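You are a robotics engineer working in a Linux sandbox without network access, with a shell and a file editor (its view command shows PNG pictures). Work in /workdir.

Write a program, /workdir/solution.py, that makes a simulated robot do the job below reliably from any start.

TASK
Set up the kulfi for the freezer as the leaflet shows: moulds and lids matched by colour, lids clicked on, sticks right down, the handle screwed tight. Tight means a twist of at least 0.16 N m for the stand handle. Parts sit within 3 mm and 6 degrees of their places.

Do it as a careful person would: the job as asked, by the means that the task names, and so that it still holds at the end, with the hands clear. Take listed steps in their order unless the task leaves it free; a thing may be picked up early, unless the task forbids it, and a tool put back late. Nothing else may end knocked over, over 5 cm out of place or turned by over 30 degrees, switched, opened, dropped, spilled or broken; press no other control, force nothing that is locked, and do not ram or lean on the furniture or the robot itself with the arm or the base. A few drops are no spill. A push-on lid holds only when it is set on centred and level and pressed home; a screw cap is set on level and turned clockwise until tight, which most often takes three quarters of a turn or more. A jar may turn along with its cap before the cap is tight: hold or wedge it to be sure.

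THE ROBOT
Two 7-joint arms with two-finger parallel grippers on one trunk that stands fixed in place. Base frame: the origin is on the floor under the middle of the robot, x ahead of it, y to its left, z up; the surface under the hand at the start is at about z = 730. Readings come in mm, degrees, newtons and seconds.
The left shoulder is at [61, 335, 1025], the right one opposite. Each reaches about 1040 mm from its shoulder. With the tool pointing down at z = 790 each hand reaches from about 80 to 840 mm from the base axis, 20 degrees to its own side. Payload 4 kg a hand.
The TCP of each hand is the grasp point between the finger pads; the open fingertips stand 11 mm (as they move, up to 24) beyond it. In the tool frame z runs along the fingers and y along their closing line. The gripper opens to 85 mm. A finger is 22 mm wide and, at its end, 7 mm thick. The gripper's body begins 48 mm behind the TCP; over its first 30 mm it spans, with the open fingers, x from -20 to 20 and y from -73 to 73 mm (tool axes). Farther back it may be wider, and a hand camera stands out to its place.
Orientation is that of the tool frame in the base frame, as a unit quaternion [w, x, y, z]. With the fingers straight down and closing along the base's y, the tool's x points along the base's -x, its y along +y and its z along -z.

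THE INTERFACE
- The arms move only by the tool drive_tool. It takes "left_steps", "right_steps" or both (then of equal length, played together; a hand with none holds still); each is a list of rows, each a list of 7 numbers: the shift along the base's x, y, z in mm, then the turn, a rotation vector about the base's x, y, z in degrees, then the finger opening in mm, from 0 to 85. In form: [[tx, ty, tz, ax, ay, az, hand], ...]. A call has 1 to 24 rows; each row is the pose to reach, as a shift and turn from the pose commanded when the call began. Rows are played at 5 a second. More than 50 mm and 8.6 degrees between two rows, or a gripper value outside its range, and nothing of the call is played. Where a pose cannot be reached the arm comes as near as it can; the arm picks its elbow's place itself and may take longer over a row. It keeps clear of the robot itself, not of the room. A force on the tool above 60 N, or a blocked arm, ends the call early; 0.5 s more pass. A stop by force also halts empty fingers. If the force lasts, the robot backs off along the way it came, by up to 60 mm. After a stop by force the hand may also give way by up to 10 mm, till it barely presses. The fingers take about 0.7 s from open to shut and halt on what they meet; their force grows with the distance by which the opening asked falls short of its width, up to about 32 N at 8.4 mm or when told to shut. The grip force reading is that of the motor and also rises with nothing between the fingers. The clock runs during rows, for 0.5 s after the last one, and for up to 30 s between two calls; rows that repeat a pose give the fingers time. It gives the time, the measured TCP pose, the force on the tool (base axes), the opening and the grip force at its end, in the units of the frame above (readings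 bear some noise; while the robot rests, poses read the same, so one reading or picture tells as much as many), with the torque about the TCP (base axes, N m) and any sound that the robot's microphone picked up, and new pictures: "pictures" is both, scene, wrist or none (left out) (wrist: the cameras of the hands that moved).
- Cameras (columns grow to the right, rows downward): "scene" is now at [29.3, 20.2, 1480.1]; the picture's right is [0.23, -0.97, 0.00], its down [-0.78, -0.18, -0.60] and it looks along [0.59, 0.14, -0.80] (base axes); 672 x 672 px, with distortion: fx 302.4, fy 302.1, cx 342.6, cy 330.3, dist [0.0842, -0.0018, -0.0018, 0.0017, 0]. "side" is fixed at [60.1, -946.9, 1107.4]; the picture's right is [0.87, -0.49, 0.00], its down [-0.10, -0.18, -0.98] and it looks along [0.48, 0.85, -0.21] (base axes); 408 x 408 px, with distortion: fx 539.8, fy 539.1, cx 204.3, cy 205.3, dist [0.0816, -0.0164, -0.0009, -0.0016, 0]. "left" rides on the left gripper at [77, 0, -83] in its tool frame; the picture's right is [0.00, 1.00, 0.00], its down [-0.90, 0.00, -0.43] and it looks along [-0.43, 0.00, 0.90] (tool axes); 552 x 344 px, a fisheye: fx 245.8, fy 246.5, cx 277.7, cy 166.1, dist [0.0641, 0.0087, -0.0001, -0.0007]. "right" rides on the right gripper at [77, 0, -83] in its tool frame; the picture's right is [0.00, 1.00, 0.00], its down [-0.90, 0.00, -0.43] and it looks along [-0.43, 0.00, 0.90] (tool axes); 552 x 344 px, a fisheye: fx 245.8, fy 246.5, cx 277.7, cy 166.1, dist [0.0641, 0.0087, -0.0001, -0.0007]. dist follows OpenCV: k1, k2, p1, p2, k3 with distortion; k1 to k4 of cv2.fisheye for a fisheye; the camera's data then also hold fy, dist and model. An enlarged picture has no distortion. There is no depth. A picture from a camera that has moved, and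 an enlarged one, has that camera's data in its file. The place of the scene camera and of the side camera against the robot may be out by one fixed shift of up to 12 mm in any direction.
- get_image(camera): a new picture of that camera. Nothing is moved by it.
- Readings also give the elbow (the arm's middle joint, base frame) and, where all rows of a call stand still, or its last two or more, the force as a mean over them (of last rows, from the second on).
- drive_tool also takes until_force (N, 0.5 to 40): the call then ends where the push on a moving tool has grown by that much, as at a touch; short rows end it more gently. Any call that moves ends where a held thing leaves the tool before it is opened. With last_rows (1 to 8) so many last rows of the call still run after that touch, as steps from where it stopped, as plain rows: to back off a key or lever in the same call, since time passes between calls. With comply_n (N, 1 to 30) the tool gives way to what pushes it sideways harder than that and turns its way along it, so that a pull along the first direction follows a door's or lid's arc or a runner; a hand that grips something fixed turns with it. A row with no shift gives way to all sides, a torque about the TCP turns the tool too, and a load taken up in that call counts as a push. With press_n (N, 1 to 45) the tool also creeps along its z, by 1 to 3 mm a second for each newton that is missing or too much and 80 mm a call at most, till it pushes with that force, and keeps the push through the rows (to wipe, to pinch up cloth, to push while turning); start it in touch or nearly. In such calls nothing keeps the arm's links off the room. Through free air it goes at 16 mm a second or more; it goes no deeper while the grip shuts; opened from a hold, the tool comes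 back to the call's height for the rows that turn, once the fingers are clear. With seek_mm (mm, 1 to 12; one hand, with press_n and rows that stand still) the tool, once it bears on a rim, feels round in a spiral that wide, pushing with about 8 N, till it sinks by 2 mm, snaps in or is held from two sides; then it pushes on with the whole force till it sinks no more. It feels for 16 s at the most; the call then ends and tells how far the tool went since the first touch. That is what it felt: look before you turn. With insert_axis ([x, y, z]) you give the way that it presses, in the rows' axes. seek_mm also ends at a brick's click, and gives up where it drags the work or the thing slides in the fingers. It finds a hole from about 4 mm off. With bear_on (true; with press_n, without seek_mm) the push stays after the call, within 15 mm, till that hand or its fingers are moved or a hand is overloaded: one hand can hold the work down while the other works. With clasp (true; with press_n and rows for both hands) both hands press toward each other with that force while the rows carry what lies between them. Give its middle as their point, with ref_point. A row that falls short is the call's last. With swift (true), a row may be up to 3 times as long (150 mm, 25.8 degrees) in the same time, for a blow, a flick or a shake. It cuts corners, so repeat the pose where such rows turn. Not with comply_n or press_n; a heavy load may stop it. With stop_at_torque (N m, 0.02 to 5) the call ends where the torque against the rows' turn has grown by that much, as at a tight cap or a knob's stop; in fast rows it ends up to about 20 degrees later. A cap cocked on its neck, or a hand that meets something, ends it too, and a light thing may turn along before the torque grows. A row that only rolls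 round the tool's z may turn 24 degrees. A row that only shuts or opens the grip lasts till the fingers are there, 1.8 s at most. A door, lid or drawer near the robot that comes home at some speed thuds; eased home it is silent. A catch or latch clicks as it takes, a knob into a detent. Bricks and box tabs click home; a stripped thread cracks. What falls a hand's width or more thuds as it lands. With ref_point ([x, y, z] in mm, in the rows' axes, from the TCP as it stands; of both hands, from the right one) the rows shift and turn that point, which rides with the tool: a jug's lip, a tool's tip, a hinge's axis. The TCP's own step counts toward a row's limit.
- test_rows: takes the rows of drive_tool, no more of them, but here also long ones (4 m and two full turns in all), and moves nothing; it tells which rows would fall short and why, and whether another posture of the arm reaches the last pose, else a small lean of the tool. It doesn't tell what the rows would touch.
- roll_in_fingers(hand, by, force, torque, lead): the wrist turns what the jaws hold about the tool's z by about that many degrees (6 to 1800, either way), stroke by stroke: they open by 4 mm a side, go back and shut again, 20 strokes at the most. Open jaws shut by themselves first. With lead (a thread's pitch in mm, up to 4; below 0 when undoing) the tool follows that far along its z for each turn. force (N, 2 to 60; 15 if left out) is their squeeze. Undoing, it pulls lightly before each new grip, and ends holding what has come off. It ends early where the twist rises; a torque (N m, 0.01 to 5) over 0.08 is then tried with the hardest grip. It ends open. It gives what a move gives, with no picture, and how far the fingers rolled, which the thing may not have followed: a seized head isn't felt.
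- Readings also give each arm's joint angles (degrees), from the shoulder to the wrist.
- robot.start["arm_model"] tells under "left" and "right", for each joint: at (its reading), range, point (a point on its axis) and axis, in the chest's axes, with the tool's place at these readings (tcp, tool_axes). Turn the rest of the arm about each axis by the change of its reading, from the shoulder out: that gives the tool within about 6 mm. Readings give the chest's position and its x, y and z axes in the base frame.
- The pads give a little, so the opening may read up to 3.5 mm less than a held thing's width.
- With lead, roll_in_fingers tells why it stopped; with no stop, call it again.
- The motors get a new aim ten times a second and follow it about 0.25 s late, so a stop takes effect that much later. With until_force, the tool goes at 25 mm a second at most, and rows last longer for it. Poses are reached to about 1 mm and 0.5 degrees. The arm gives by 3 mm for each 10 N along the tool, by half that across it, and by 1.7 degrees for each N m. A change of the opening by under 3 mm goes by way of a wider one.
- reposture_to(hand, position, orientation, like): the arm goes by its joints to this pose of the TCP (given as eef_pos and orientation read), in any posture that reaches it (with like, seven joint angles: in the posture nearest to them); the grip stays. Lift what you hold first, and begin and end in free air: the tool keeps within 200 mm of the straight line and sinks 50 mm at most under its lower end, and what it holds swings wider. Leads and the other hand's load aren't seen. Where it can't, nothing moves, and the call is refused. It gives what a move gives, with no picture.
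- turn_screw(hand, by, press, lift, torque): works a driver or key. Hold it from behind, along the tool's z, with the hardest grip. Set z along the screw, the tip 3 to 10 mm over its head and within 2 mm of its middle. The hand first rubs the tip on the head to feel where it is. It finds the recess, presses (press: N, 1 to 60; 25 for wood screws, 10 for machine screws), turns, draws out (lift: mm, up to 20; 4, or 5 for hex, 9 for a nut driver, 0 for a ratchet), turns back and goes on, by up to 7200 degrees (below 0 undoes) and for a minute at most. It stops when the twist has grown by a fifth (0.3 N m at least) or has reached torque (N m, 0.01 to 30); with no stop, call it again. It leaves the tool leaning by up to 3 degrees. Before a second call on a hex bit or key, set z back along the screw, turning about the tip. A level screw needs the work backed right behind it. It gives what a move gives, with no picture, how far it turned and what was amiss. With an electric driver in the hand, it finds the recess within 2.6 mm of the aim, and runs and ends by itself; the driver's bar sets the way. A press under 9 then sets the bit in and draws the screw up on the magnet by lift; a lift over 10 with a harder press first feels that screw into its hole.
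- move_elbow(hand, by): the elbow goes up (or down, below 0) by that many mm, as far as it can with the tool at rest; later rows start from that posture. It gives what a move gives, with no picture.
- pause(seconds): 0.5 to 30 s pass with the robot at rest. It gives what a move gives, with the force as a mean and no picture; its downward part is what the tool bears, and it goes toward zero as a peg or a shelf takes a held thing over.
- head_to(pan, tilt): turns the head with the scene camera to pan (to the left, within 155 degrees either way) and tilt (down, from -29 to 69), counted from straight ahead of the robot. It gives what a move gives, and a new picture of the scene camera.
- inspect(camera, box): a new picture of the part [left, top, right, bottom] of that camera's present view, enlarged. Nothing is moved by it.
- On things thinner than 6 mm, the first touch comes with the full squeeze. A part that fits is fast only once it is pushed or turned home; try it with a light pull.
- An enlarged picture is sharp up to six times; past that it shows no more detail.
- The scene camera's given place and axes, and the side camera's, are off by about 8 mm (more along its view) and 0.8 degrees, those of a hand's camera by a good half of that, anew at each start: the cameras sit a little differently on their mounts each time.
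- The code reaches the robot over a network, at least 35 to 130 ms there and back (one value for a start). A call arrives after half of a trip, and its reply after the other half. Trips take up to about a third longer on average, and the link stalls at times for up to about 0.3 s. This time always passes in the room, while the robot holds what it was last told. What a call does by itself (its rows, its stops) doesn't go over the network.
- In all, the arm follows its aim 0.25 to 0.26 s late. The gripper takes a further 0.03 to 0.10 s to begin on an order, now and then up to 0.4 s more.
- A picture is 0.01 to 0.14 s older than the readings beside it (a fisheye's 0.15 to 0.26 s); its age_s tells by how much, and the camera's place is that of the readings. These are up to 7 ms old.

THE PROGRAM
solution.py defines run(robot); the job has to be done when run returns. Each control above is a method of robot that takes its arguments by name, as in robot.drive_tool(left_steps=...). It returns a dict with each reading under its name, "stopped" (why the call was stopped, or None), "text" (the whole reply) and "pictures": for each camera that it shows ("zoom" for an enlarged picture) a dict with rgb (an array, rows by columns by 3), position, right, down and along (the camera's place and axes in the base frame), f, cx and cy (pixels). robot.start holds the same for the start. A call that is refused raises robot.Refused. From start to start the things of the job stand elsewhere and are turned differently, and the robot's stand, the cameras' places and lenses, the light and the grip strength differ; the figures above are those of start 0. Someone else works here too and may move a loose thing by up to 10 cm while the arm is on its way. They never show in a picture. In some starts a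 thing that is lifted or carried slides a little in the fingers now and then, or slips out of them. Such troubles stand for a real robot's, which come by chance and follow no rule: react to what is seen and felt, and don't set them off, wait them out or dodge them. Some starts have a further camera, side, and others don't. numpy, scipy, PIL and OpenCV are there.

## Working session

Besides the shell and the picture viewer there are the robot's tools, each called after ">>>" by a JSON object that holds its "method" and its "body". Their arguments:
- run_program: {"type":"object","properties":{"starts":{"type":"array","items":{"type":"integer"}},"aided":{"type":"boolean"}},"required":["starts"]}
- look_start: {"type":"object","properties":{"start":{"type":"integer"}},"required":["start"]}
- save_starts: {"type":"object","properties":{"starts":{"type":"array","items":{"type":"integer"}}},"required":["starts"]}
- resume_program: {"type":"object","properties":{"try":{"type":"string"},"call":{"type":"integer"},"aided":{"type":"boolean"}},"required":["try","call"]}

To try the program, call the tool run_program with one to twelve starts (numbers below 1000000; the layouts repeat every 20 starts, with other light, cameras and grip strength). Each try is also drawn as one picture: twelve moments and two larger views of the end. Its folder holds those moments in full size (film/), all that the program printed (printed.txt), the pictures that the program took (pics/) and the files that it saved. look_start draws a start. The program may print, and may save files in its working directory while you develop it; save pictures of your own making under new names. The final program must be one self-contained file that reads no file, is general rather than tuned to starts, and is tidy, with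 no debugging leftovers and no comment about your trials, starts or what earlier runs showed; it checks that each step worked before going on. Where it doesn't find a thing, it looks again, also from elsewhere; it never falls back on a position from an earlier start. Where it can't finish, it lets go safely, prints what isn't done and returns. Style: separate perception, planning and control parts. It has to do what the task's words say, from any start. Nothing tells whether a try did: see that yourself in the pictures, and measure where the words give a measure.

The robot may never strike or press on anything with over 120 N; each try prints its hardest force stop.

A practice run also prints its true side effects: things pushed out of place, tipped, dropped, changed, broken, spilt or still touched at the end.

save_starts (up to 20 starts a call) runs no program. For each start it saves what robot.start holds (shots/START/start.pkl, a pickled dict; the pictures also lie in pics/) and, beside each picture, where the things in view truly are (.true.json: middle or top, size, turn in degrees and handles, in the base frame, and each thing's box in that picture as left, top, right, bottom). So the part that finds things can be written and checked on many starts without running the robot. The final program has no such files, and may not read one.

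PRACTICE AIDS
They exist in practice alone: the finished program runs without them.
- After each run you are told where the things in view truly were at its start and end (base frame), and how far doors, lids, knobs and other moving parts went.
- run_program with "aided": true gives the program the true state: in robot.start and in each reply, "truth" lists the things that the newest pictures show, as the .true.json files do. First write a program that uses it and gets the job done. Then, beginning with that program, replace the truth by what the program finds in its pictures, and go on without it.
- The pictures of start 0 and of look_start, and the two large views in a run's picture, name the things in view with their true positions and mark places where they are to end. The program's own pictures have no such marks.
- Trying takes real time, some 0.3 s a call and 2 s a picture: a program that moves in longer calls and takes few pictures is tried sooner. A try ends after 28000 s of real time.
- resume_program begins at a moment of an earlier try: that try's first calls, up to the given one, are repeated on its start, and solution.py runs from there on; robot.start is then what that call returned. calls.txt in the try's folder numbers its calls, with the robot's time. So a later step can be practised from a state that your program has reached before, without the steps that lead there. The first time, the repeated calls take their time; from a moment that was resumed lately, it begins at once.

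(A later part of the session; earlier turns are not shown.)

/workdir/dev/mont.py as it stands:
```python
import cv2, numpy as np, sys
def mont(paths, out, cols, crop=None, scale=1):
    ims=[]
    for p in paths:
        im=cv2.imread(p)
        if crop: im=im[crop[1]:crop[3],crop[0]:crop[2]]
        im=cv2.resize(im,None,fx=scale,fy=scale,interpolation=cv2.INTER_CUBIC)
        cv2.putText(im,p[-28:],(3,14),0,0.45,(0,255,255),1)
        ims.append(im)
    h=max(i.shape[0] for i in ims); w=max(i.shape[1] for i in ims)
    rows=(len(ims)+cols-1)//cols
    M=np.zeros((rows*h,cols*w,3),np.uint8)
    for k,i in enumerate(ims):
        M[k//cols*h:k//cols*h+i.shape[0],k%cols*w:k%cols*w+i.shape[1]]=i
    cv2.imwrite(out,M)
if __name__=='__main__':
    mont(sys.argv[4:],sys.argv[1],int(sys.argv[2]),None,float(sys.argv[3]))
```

View /workdir/dev/v/a.png

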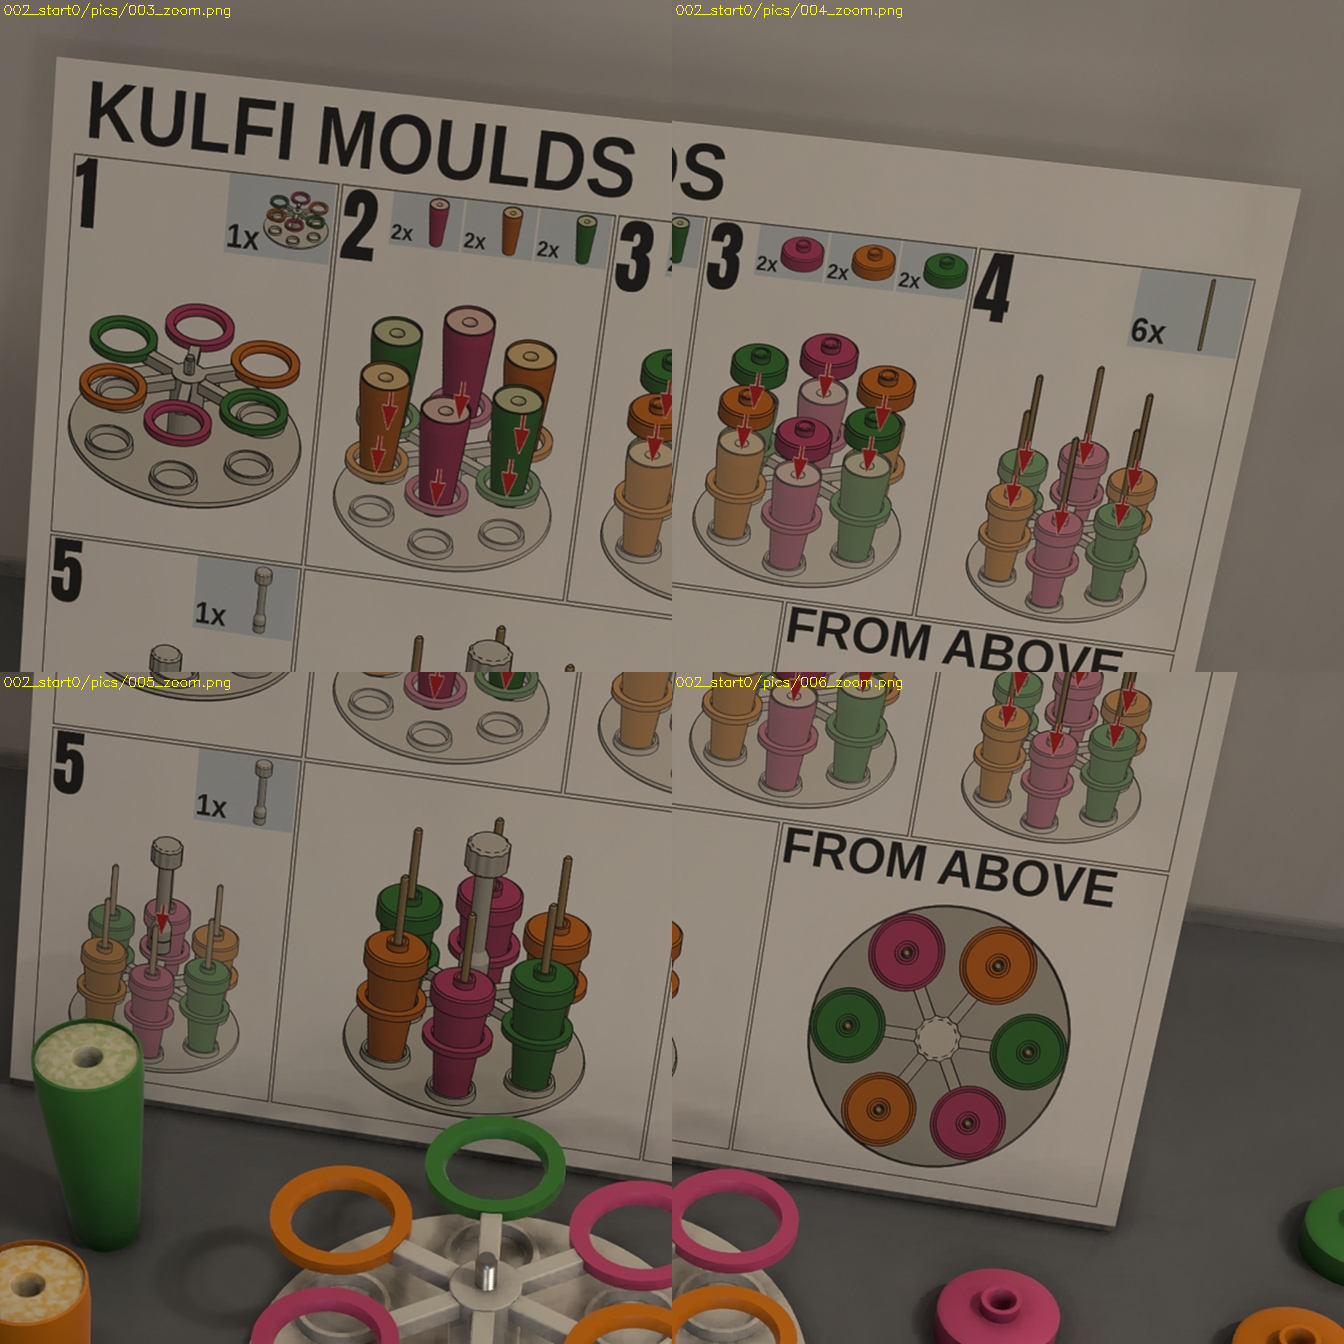

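View /workdir/dev/v/b.png

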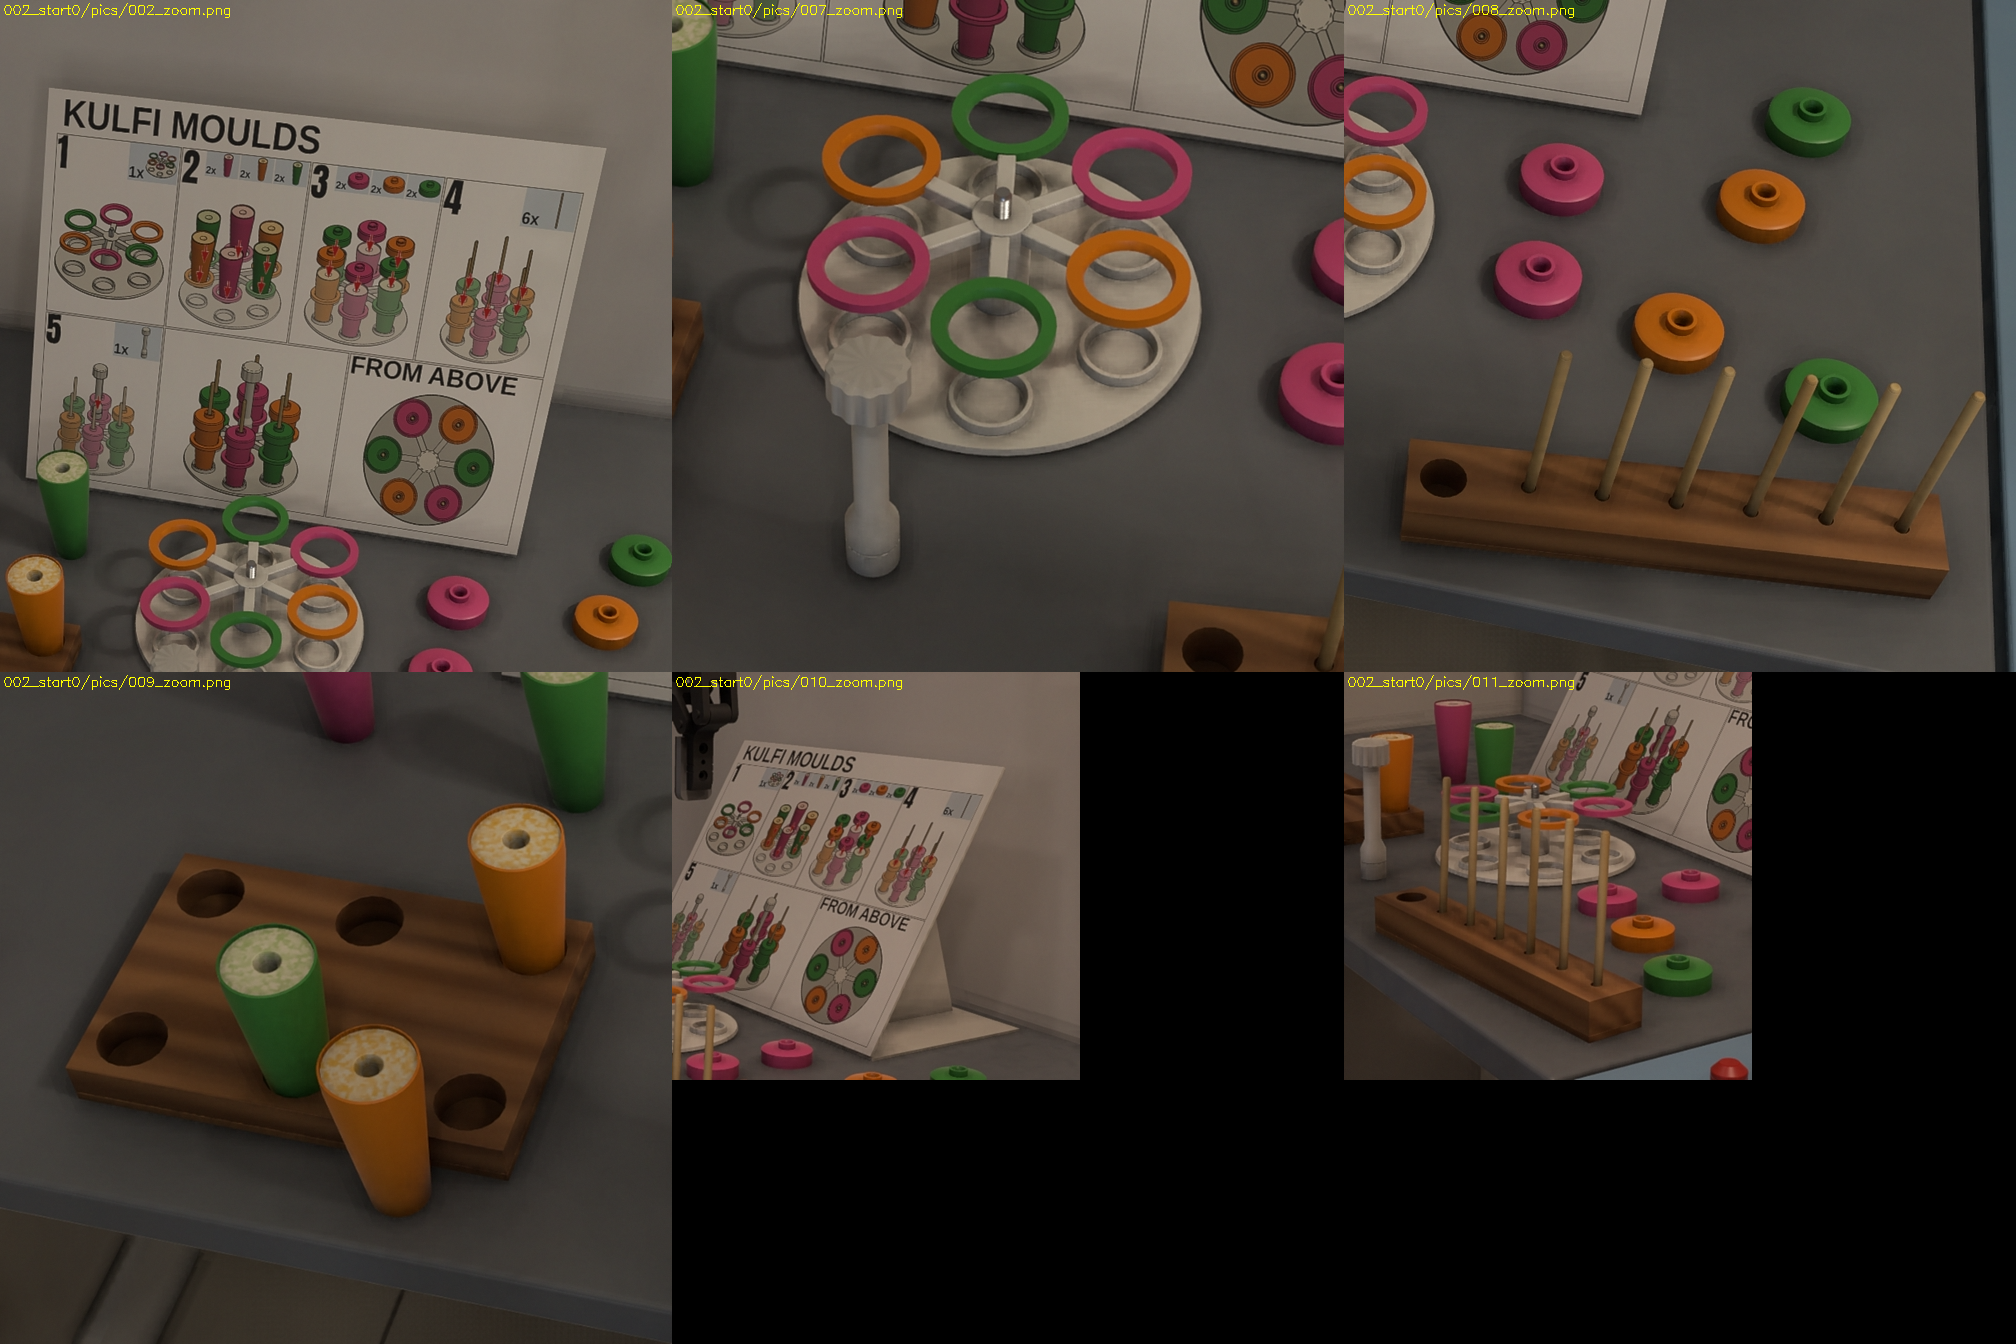

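View /workdir/runs/002_start0/film.png

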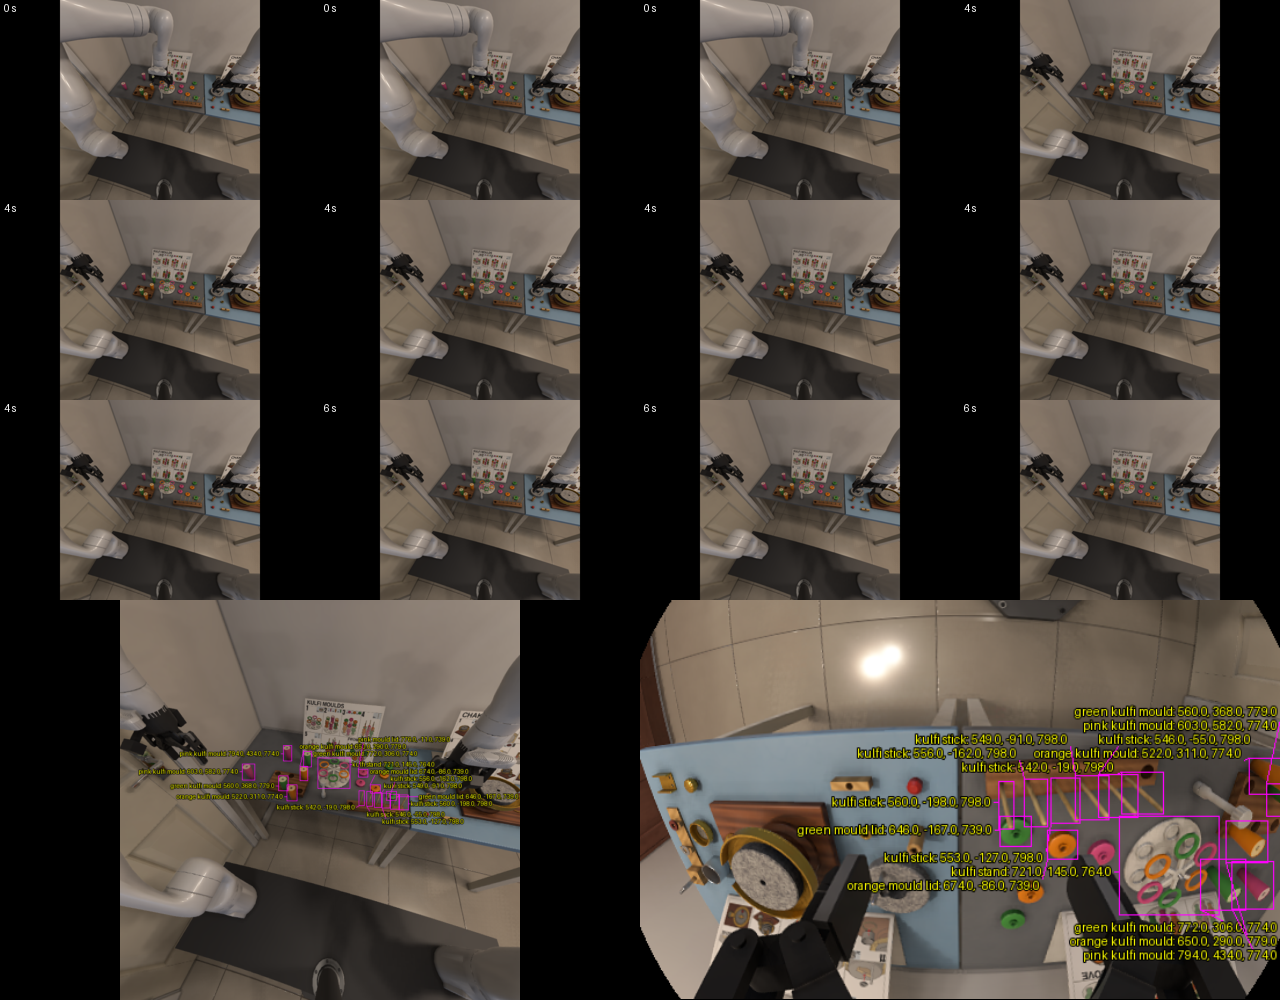

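```bash
cd /workdir; cat > dev/lib0.py <<'EOF'
import numpy as np, cv2, pickle
from scipy.spatial.transform import Rotation as Rot
def quatR(q): return Rot.from_quat([q[1],q[2],q[3],q[0]]).as_matrix()
def toolR(yaw,lean=0):
    return Rot.from_euler('z',yaw,degrees=True).as_matrix()@Rot.from_euler('y',-lean,degrees=True).as_matrix()@np.diag([1,-1,-1.])
def project(pic,P):
    P=np.atleast_2d(P)-pic['position']
    x,y,z=P@pic['right'],P@pic['down'],P@pic['along']
    m=pic.get('model')
    fy=pic.get('fy',pic['f'])
    if m=='fisheye':
        r=np.hypot(x,y); th=np.arctan2(r,z); k=pic['dist']
        d=th*(1+k[0]*th**2+k[1]*th**4+k[2]*th**6+k[3]*th**8)/np.maximum(r,1e-9)
        u,v=x*d,y*d
    else:
        u,v=x/z,y/z
        if m=='radial':
            k1,k2,p1,p2,k3=pic['dist']; r2=u*u+v*v; g=1+k1*r2+k2*r2**2+k3*r2**3
            u,v=u*g+2*p1*u*v+p2*(r2+2*u*u), v*g+p1*(r2+2*v*v)+2*p2*u*v
    return np.c_[pic['f']*u+pic['cx'],fy*v+pic['cy']]
class Arm:
    def __init__(s,robot,side):
        s.robot=robot; s.side=side; s.r=robot.start; s.gap=min(85,s.r[side+'_finger_gap']); s.log=[]
    @property
    def p(s): return np.array(s.r[s.side+'_eef_pos'])
    @property
    def R(s): return quatR(s.r[s.side+'_orientation'])
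    @property
    def F(s): return np.array(s.r[s.side+'_wrist_force'])
    def drive(s,rows,**k):
        s.r=s.robot.drive_tool(**{s.side+'_steps':[[float(x) for x in r] for r in rows]},**k)
        if s.r['stopped']: print('STOPPED',s.r['stopped'])
        return s.r
    def move(s,p,R=None,gap=None,step=45,**k):
        if gap is not None: s.gap=gap
        while True:
            d=np.array(p)-s.p
            w=Rot.from_matrix((s.R if R is None else R)@s.R.T).as_rotvec(degrees=True)
            n=int(max(1,np.ceil(np.linalg.norm(d)/step),np.ceil(np.linalg.norm(w)/8)))
            rows=[list(d*(i+1)/n)+list(w*(i+1)/n)+[s.gap] for i in range(n)]
            if n<=23:
                return s.drive(rows+rows[-1:],**k)
            s.drive(rows[:23])
    def shift(s,d,n=1,gap=None,w=(0,0,0),hold=0,**k):
        if gap is not None: s.gap=gap
        rows=[list(np.array(d,float)*(i+1)/n)+list(np.array(w,float)*(i+1)/n)+[s.gap] for i in range(n)]
        return s.drive(rows+rows[-1:]*hold,**k)
    def snap(s,tag=''):
        r=s.robot.get_image(camera=s.side); pic=r['pictures'][s.side]
        s.log.append(dict(tag=tag,pic=pic,p=s.p,R=s.R)); return pic
    def zoom(s,box,tag='',cam=None):
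        r=s.robot.inspect(camera=cam or s.side,box=[int(b) for b in box]); pic=r['pictures']['zoom']
        s.log.append(dict(tag=tag,pic=pic,p=s.p,R=s.R,box=box)); return pic
    def show(s,t=''):
        r=s.r; sd=s.side
        print(t,'t',r['t'],'p',r[sd+'_eef_pos'],'q',r[sd+'_orientation'],'F',r[sd+'_wrist_force'],'T',r[sd+'_wrist_torque'],'gap',r[sd+'_finger_gap'],r[sd+'_grasp_force'],'j',r[sd+'_joint angles'],'elb',r[sd+'_elbow'])
        for l in r['text'].split('\n'):
            if not l.startswith(('t:','left_','right_','chest','head pan')): print('    >>',l)
    def dump(s,name='log.pkl'): pickle.dump(s.log,open(name,'wb'))
EOF
cat > solution.py <<'EOF'
import sys; sys.path.insert(0,'/workdir/dev')
from lib0 import *
import time
def run(robot):
    L=Arm(robot,'left')
    C=np.array([721,145,785.])
    t0=time.time()
    poses=[((690,145,900),180,0),((640,230,900),120,0),((660,200,900),60,10),((650,160,900),-15,20),((640,150,880),-15,0),((680,100,900),-80,0),((660,100,950),-15,30),((660,250,920),-40,25)]
    for p,y,l in poses:
        L.move(p,toolR(y,l)); L.show(str((p,y,l)))
        pic=L.snap('full')
        a=np.linspace(0,6.28,20)
        uv=project(pic,C+np.c_[95*np.cos(a),95*np.sin(a),0*a])
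        box=np.r_[np.maximum(uv.min(0),0),np.minimum(uv.max(0),[551,343])]
        z=L.zoom(box,'stand')
        print(box,{k:(v if k!='rgb' else v.shape) for k,v in z.items()}, time.time()-t0)
    L.dump()
EOF
```

```text
(no output)
```

>>> {"method": "run_program", "body": {"starts": [0]}}

```text
start 0: the program ran to its end; ended at 18 s after 24 calls; force stops 0; side effects: none; picture: runs/003_start0/film.png
truly, at the start (base frame, mm): kulfi stand middle [721.0, 145.0, 764.0], turned 9.0 degrees; green kulfi mould middle [772.0, 306.0, 774.0], turned -155.0 degrees; kulfi stick middle [542.0, -19.0, 798.0], turned -84.0 degrees; orange kulfi mould middle [522.0, 311.0, 774.0], turned 8.0 degrees; kulfi stick middle [546.0, -55.0, 798.0], turned -84.0 degrees; pink kulfi mould middle [603.0, 582.0, 774.0], turned 21.0 degrees; kulfi stick middle [549.0, -91.0, 798.0], turned -84.0 degrees; green kulfi mould middle [560.0, 368.0, 779.0], turned -90.0 degrees; kulfi stick middle [553.0, -127.0, 798.0], turned -84.0 degrees; orange kulfi mould middle [650.0, 290.0, 779.0], turned -90.0 degrees; kulfi stick middle [556.0, -162.0, 798.0], turned -84.0 degrees; pink kulfi mould middle [794.0, 434.0, 774.0], turned -21.0 degrees; kulfi stick middle [560.0, -198.0, 798.0], turned -84.0 degrees; green mould lid middle [646.0, -167.0, 739.0], turned -171.0 degrees; orange mould lid middle [674.0, -86.0, 739.0], turned 165.0 degrees; pink mould lid middle [776.0, -11.0, 739.0], turned -37.0 degrees
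truly, at the end (base frame, mm): kulfi stand middle [721.0, 145.0, 764.0], turned 9.0 degrees; green kulfi mould middle [772.0, 306.0, 774.0], turned -155.0 degrees; kulfi stick middle [542.0, -19.0, 798.0], turned -84.0 degrees; orange kulfi mould middle [522.0, 311.0, 774.0], turned 8.0 degrees; kulfi stick middle [546.0, -55.0, 798.0], turned -84.0 degrees; pink kulfi mould middle [603.0, 582.0, 774.0], turned 21.0 degrees; kulfi stick middle [549.0, -91.0, 798.0], turned -84.0 degrees; green kulfi mould middle [560.0, 368.0, 779.0], turned -90.0 degrees; kulfi stick middle [553.0, -127.0, 798.0], turned -84.0 degrees; orange kulfi mould middle [650.0, 290.0, 779.0], turned -90.0 degrees; kulfi stick middle [556.0, -162.0, 798.0], turned -84.0 degrees; pink kulfi mould middle [794.0, 434.0, 774.0], turned -21.0 degrees; kulfi stick middle [560.0, -198.0, 798.0], turned -84.0 degrees; green mould lid middle [646.0, -167.0, 739.0], turned -171.0 degrees; orange mould lid middle [674.0, -86.0, 739.0], turned 165.0 degrees; pink mould lid middle [776.0, -11.0, 739.0], turned -37.0 degrees
0.02] gap 85.3 0.0 j [-12.6, 80.4, -106.6, 60.8, 89.6, 109.0, 175.3] elb [460.2, 433.5, 1102.7]
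    >> left hand out of reach, approached as far as the arm can: row 1 (row 1: joint 7 at its end (1 is at the shoulder); short by 3.0 mm and 8.0 degrees)
    >> left joints allow a turn about the tool's z of: [0.0, -350.0]
[192.00607716 145.97560426 369.71979219 286.31484625] {'position': array([597.1, 262.9, 983.7]), 'right': array([0.7053, 0.7089, 0.0023]), 'down': array([ 0.6384, -0.6366,  0.4325]), 'along': array([ 0.3081, -0.3035, -0.9016]), 'f': 690.6, 'cx': 266.4, 'cy': 119.7, 'age_s': 0.206, 'rgb': (552, 552, 3)} 20.430750370025635
((680, 100, 900), -80, 0) t 13.4 p [681.1, 101.0, 901.3] q [-0.001, 0.767, -0.642, -0.001] F [0.7, -0.4, -0.3] T [0.0, 0.04, -0.01] gap 85.3 0.1 j [3.5, 72.9, -83.9, 40.2, 74.3, 99.3, 35.9] elb [460.7, 315.1, 1155.6]
    >> left joints allow a turn about the tool's z of: [140.0, -210.0]
[134.88748326  80.72488688 327.53971543 255.33443896] {'position': array([693.8,  24.5, 984. ]), 'right': array([-9.847e-01, -1.746e-01,  8.000e-04]), 'down': array([-0.1573,  0.8887,  0.4308]), 'along': array([-0.0759,  0.424 , -0.9025]), 'f': 627.3, 'cx': 420.1, 'cy': 271.5, 'age_s': 0.198, 'rgb': (552, 552, 3)} 26.223875045776367
((660, 100, 950), -15, 30) t 16.2 p [659.0, 99.9, 949.3] q [0.033, 0.958, -0.127, 0.257] F [0.2, 0.1, 0.2] T [0.01, -0.01, -0.01] gap 85.3 0.0 j [-14.4, 55.2, -76.1, 88.5, 80.5, 62.4, -60.1] elb [389.5, 426.3, 1268.3]
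    >> left joints allow a turn about the tool's z of: [230.0, -210.0]
[150.10368375  85.35874165 308.27581398 247.55355055] {'position': array([ 682.4,   92.9, 1059.8]), 'right': array([-0.2593, -0.9658, -0.0024]), 'down': array([-0.9627,  0.2588, -0.0792]), 'along': array([ 0.0771, -0.0181, -0.9969]), 'f': 754.2, 'cx': 445.9, 'cy': 276.2, 'age_s': 0.208, 'rgb': (552, 552, 3)} 30.322814464569092
((660, 250, 920), -40, 25) t 18.1 p [659.1, 249.6, 919.2] q [0.074, 0.917, -0.333, 0.206] F [0.3, 0.2, -0.3] T [0.01, 0.02, 0.02] gap 85.3 0.1 j [-37.9, 67.1, -88.9, 87.9, 71.8, 65.0, -10.9] elb [355.3, 577.2, 1194.0]
    >> left joints allow a turn about the tool's z of: [190.0, -250.0]
[224.85166038   7.14038395 402.72137773 178.99733026] {'position': array([ 684.9,  227.5, 1027.1]), 'right': array([-0.64  , -0.7683, -0.0009]), 'down': array([-0.7683,  0.64  ,  0.0037]), 'along': array([-0.0022,  0.0031, -1.    ]), 'f': 636.2, 'cx': 158.8, 'cy': 510.2, 'age_s': 0.188, 'rgb': (552, 552, 3)} 34.0224711894989
```

```bash
cd /workdir; ls runs/003_start0; grep -v "^\[" runs/003_start0/printed.txt | cut -c1-250; python3 dev/mont.py dev/v/a.png 3 1 runs/003_start0/pics/0{01,03,05,07,09,11,13,15}_left.png;  python3 dev/mont.py dev/v/b.png 4 0.9 runs/003_start0/pics/*_zoom.png
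```

```text
calls.txt
film
film.png
log.pkl
pics
printed.txt
solution.py
((690, 145, 900), 180, 0) t 2.2 p [689.9, 145.7, 898.2] q [-0.001, 0.001, 1.0, 0.0] F [-0.8, -0.1, -0.4] T [0.02, 0.0, 0.01] gap 85.3 0.1 j [9.6, 57.2, -20.3, 43.9, 17.2, 81.1, 156.3] elb [408.3, 277.9, 1255.0]
    >> left joints allow a turn about the tool's z of: [20.0, -360.0]
((640, 230, 900), 120, 0) t 5.4 p [652.3, 209.0, 900.2] q [0.001, 0.382, 0.924, 0.001] F [-0.6, 0.0, -0.6] T [-0.01, -0.02, 0.03] gap 85.3 0.0 j [-12.7, 80.4, -106.7, 60.9, 89.7, 109.0, 175.3] elb [460.2, 433.5, 1102.7]
    >> left hand out of reach, approached as far as the arm can: row 7 (row 7: joint 7 at its end (1 is at the shoulder); short by 12.0 mm and 8.0 degrees)
    >> left joints allow a turn about the tool's z of: [0.0, -350.0]
((660, 200, 900), 60, 10) t 6.4 p [652.3, 208.7, 900.7] q [0.001, 0.382, 0.924, 0.001] F [0.4, 0.0, 0.5] T [0.0, -0.03, 0.02] gap 85.3 0.0 j [-12.6, 80.4, -106.6, 60.8, 89.6, 109.0, 175.3] elb [460.2, 433.5, 1102.7]
    >> left hand out of reach, approached as far as the arm can: row 1 (row 1: joint 7 at its end (1 is at the shoulder); short by 1.0 mm and 8.0 degrees)
    >> left joints allow a turn about the tool's z of: [0.0, -350.0]
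((650, 160, 900), -15, 20) t 7.5 p [652.3, 208.6, 900.5] q [0.001, 0.382, 0.924, 0.001] F [0.9, 0.4, 0.0] T [0.02, 0.01, 0.0] gap 85.3 0.1 j [-12.6, 80.4, -106.6, 60.8, 89.6, 109.0, 175.3] elb [460.2, 433.5, 1102.7]
    >> left hand out of reach, approached as far as the arm can: row 1 (row 1: joint 7 at its end (1 is at the shoulder); short by 3.0 mm and 8.0 degrees)
    >> left joints allow a turn about the tool's z of: [0.0, -350.0]
((640, 150, 880), -15, 0) t 8.6 p [652.3, 208.7, 900.6] q [0.001, 0.382, 0.924, 0.001] F [-0.3, 0.1, -0.2] T [0.01, 0.02, 0.02] gap 85.3 0.0 j [-12.6, 80.4, -106.6, 60.8, 89.6, 109.0, 175.3] elb [460.2, 433.5, 1102.7]
    >> left hand out of reach, approached as far as the arm can: row 1 (row 1: joint 7 at its end (1 is at the shoulder); short by 3.0 mm and 8.0 degrees)
    >> left joints allow a turn about the tool's z of: [0.0, -350.0]
((680, 100, 900), -80, 0) t 13.4 p [681.1, 101.0, 901.3] q [-0.001, 0.767, -0.642, -0.001] F [0.7, -0.4, -0.3] T [0.0, 0.04, -0.01] gap 85.3 0.1 j [3.5, 72.9, -83.9, 40.2, 74.3, 99.3, 35.9] elb [460.7, 315.1, 1155.6]
    >> left joints allow a turn about the tool's z of: [140.0, -210.0]
((660, 100, 950), -15, 30) t 16.2 p [659.0, 99.9, 949.3] q [0.033, 0.958, -0.127, 0.257] F [0.2, 0.1, 0.2] T [0.01, -0.01, -0.01] gap 85.3 0.0 j [-14.4, 55.2, -76.1, 88.5, 80.5, 62.4, -60.1] elb [389.5, 426.3, 1268.3]
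    >> left joints allow a turn about the tool's z of: [230.0, -210.0]
((660, 250, 920), -40, 25) t 18.1 p [659.1, 249.6, 919.2] q [0.074, 0.917, -0.333, 0.206] F [0.3, 0.2, -0.3] T [0.01, 0.02, 0.02] gap 85.3 0.1 j [-37.9, 67.1, -88.9, 87.9, 71.8, 65.0, -10.9] elb [355.3, 577.2, 1194.0]
    >> left joints allow a turn about the tool's z of: [190.0, -250.0][ WARN:0@0.011] global loadsave.cpp:275 findDecoder imread_('runs/003_start0/pics/001_left.png'): can't open/read file: check file path/integrity
Traceback (most recent call last):
  File "/workdir/dev/mont.py", line 17, in <module>
    mont(sys.argv[4:],sys.argv[1],int(sys.argv[2]),None,float(sys.argv[3]))
    ~~~~^^^^^^^^^^^^^^^^^^^^^^^^^^^^^^^^^^^^^^^^^^^^^^^^^^^^^^^^^^^^^^^^^^^
  File "/workdir/dev/mont.py", line 7, in mont
    im=cv2.resize(im,None,fx=scale,fy=scale,interpolation=cv2.INTER_CUBIC)
cv2.error: OpenCV(4.12.0) /io/opencv/modules/imgproc/src/resize.cpp:4208: error: (-215:Assertion failed) !ssize.empty() in function 'resize'
```

View /workdir/dev/v/a.png

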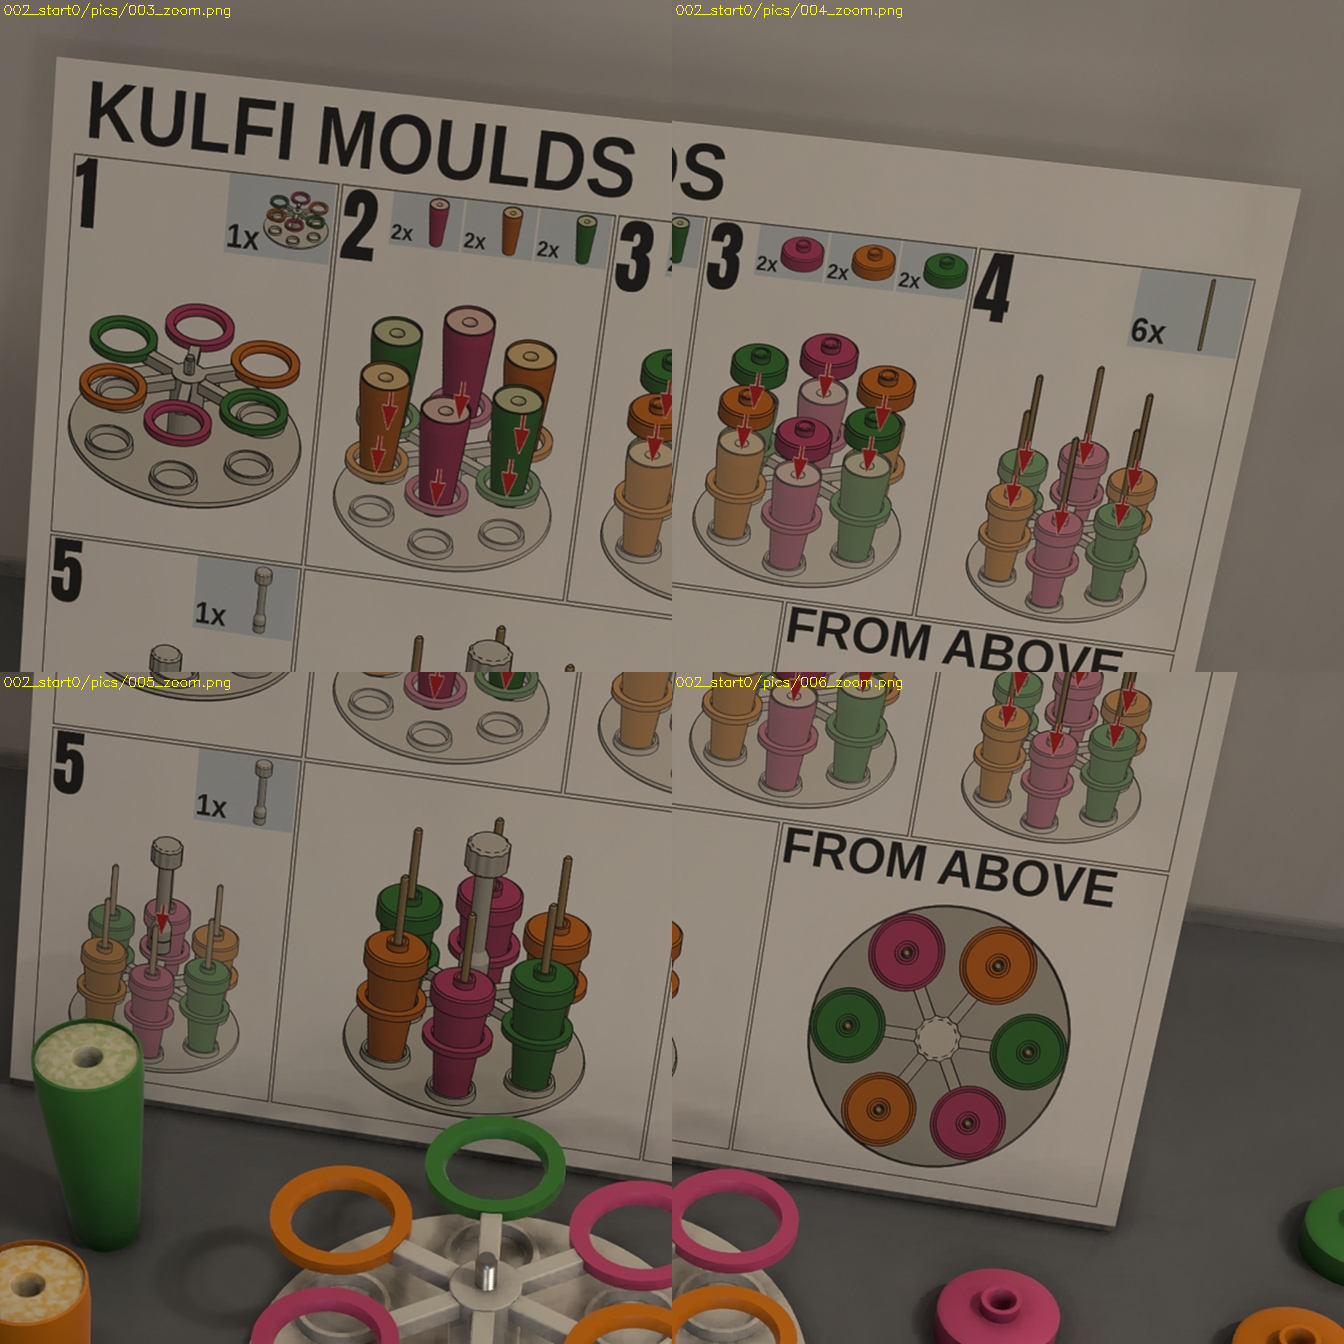

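View /workdir/dev/v/b.png

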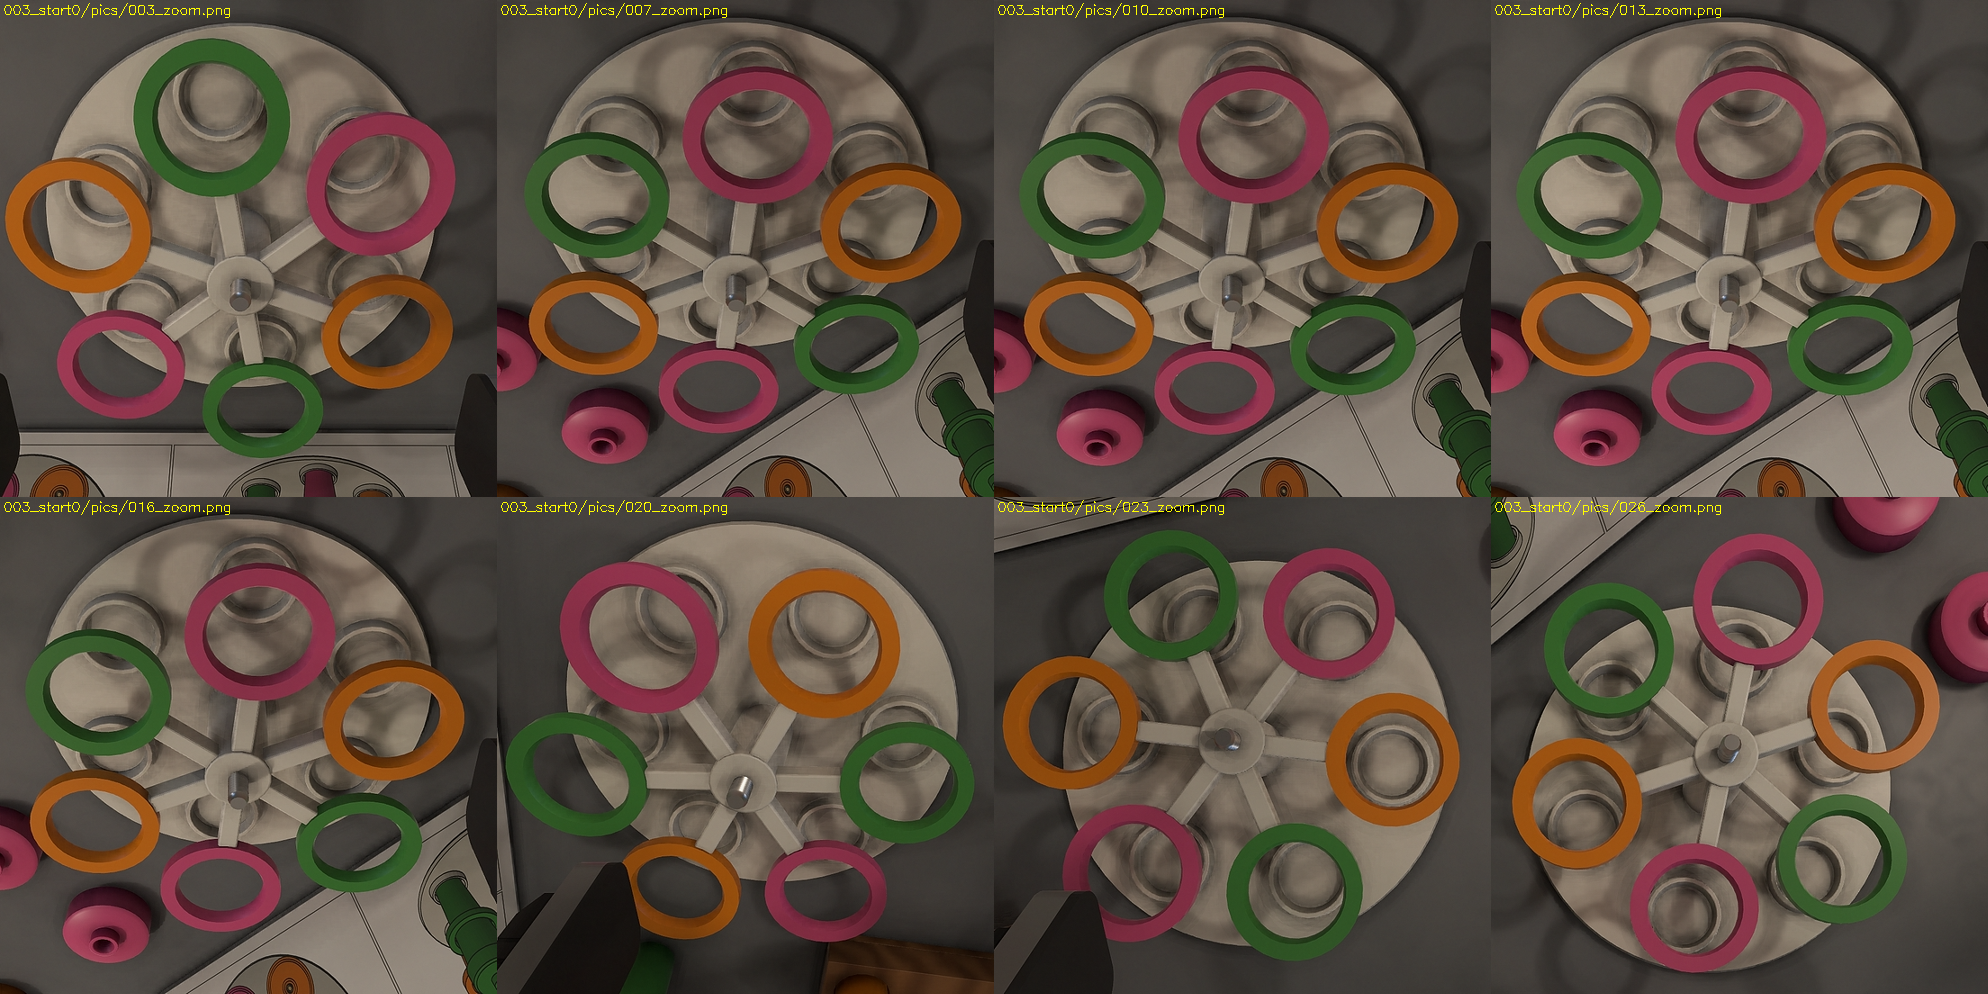

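```bash
cd /workdir; cat >> dev/lib0.py <<'EOF'

class Arm2(Arm):
    """yaw/lean interpolation with unwrapped yaw"""
    def __init__(s,robot,side):
        super().__init__(robot,side)
        R=s.R; y=np.degrees(np.arctan2(R[0,1],-R[1,1]))
        if side=='left' and y>150: y-=360
        if side=='right' and y<-150: y+=360
        s.yaw=y; s.lean=np.degrees(np.arctan2(R[2,0],-R[2,2]))
    def go(s,p,yaw=None,lean=None,gap=None,step=45,**k):
        if gap is not None: s.gap=gap
        yaw=s.yaw if yaw is None else yaw; lean=s.lean if lean is None else lean
        p=np.array(p,float); p0=s.p
        n=int(max(1,np.ceil(np.linalg.norm(p-p0)/step),np.ceil(np.hypot(yaw-s.yaw,lean-s.lean)/7.5)))
        way=[(p0+(p-p0)*t,toolR(s.yaw+(yaw-s.yaw)*t,s.lean+(lean-s.lean)*t)) for t in np.arange(1,n+1)/n]
        way+=way[-1:]
        while way:
            part,way=way[:18],way[18:]
            s.drive([list(q-s.p)+list(Rot.from_matrix(R@s.R.T).as_rotvec(degrees=True))+[s.gap] for q,R in part],**k)
        s.yaw,s.lean=yaw,lean
        return s.r
    def campic(s):
        R=s.R; c=s.robot.start['pictures'][s.side]
        return dict(c,position=s.p+R@[77,0,-83],right=R[:,1],down=R@[-.9025,0,-.4307],along=R@[-.4307,0,.9025])
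    def zoomat(s,C,rad,tag=''):
        pic=s.campic(); C=np.array(C,float)
        uv=project(pic,C)[0]; h=246*rad/np.linalg.norm(C-pic['position'])
        box=np.r_[np.maximum(uv-h,0),np.minimum(uv+h,[551,343])]
        return s.zoom(box,tag)
    def lookat(s,C,yaw,lean,dist,off=0):
        R=toolR(yaw,lean); a=np.radians(25.5-off)
        return s.go(np.array(C)-dist*(R@[-np.sin(a),0,np.cos(a)])-R@[77,0,-83],yaw,lean)
EOF
cat > solution.py <<'EOF'
import sys; sys.path.insert(0,'/workdir/dev')
from lib0 import *
import time
def run(robot):
    L=Arm2(robot,'left')
    C=np.array([721,145,785.])
    for y,l,d,o in [(-180,-10,230,-10),(-105,0,230,-5),(-60,10,230,0),(-15,20,230,-15),(-15,35,320,0),(60,10,240,-10)]:
        L.lookat(C,y,l,d,o); L.show(str((y,l,d)))
        L.zoomat(C,100,'stand')
        L.zoomat(C,25,'stud')
    L.go([600,150,1000],-15,20)
    for name,C,r in [('mould',[603,582,790],55),('handle',[580,150,790],75),('lid',[674,-86,740],35)]:
        for y,l,d,o in [(-15,25,260,-10),(-180,-30,260,0)]:
            L.go(L.p+[0,0,60]); 
            L.lookat(np.array(C)+[0,0,60],y,l,d,o); L.lookat(C,y,l,d,o); L.show(name)
            L.zoomat(C,r,name)
    L.go(L.p+[0,0,60]); 
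    L.lookat([549,-91,830],-180,-40,260); L.show('sticks'); L.snap('full')
    L.zoomat([549,-91,800],80,'sticks')
    robot.inspect(camera='side',box=[150,200,220,270])
    robot.inspect(camera='side',box=[230,250,300,320])
    robot.inspect(camera='side',box=[180,200,260,280])
    L.dump()
EOF
```

```text
(no output)
```

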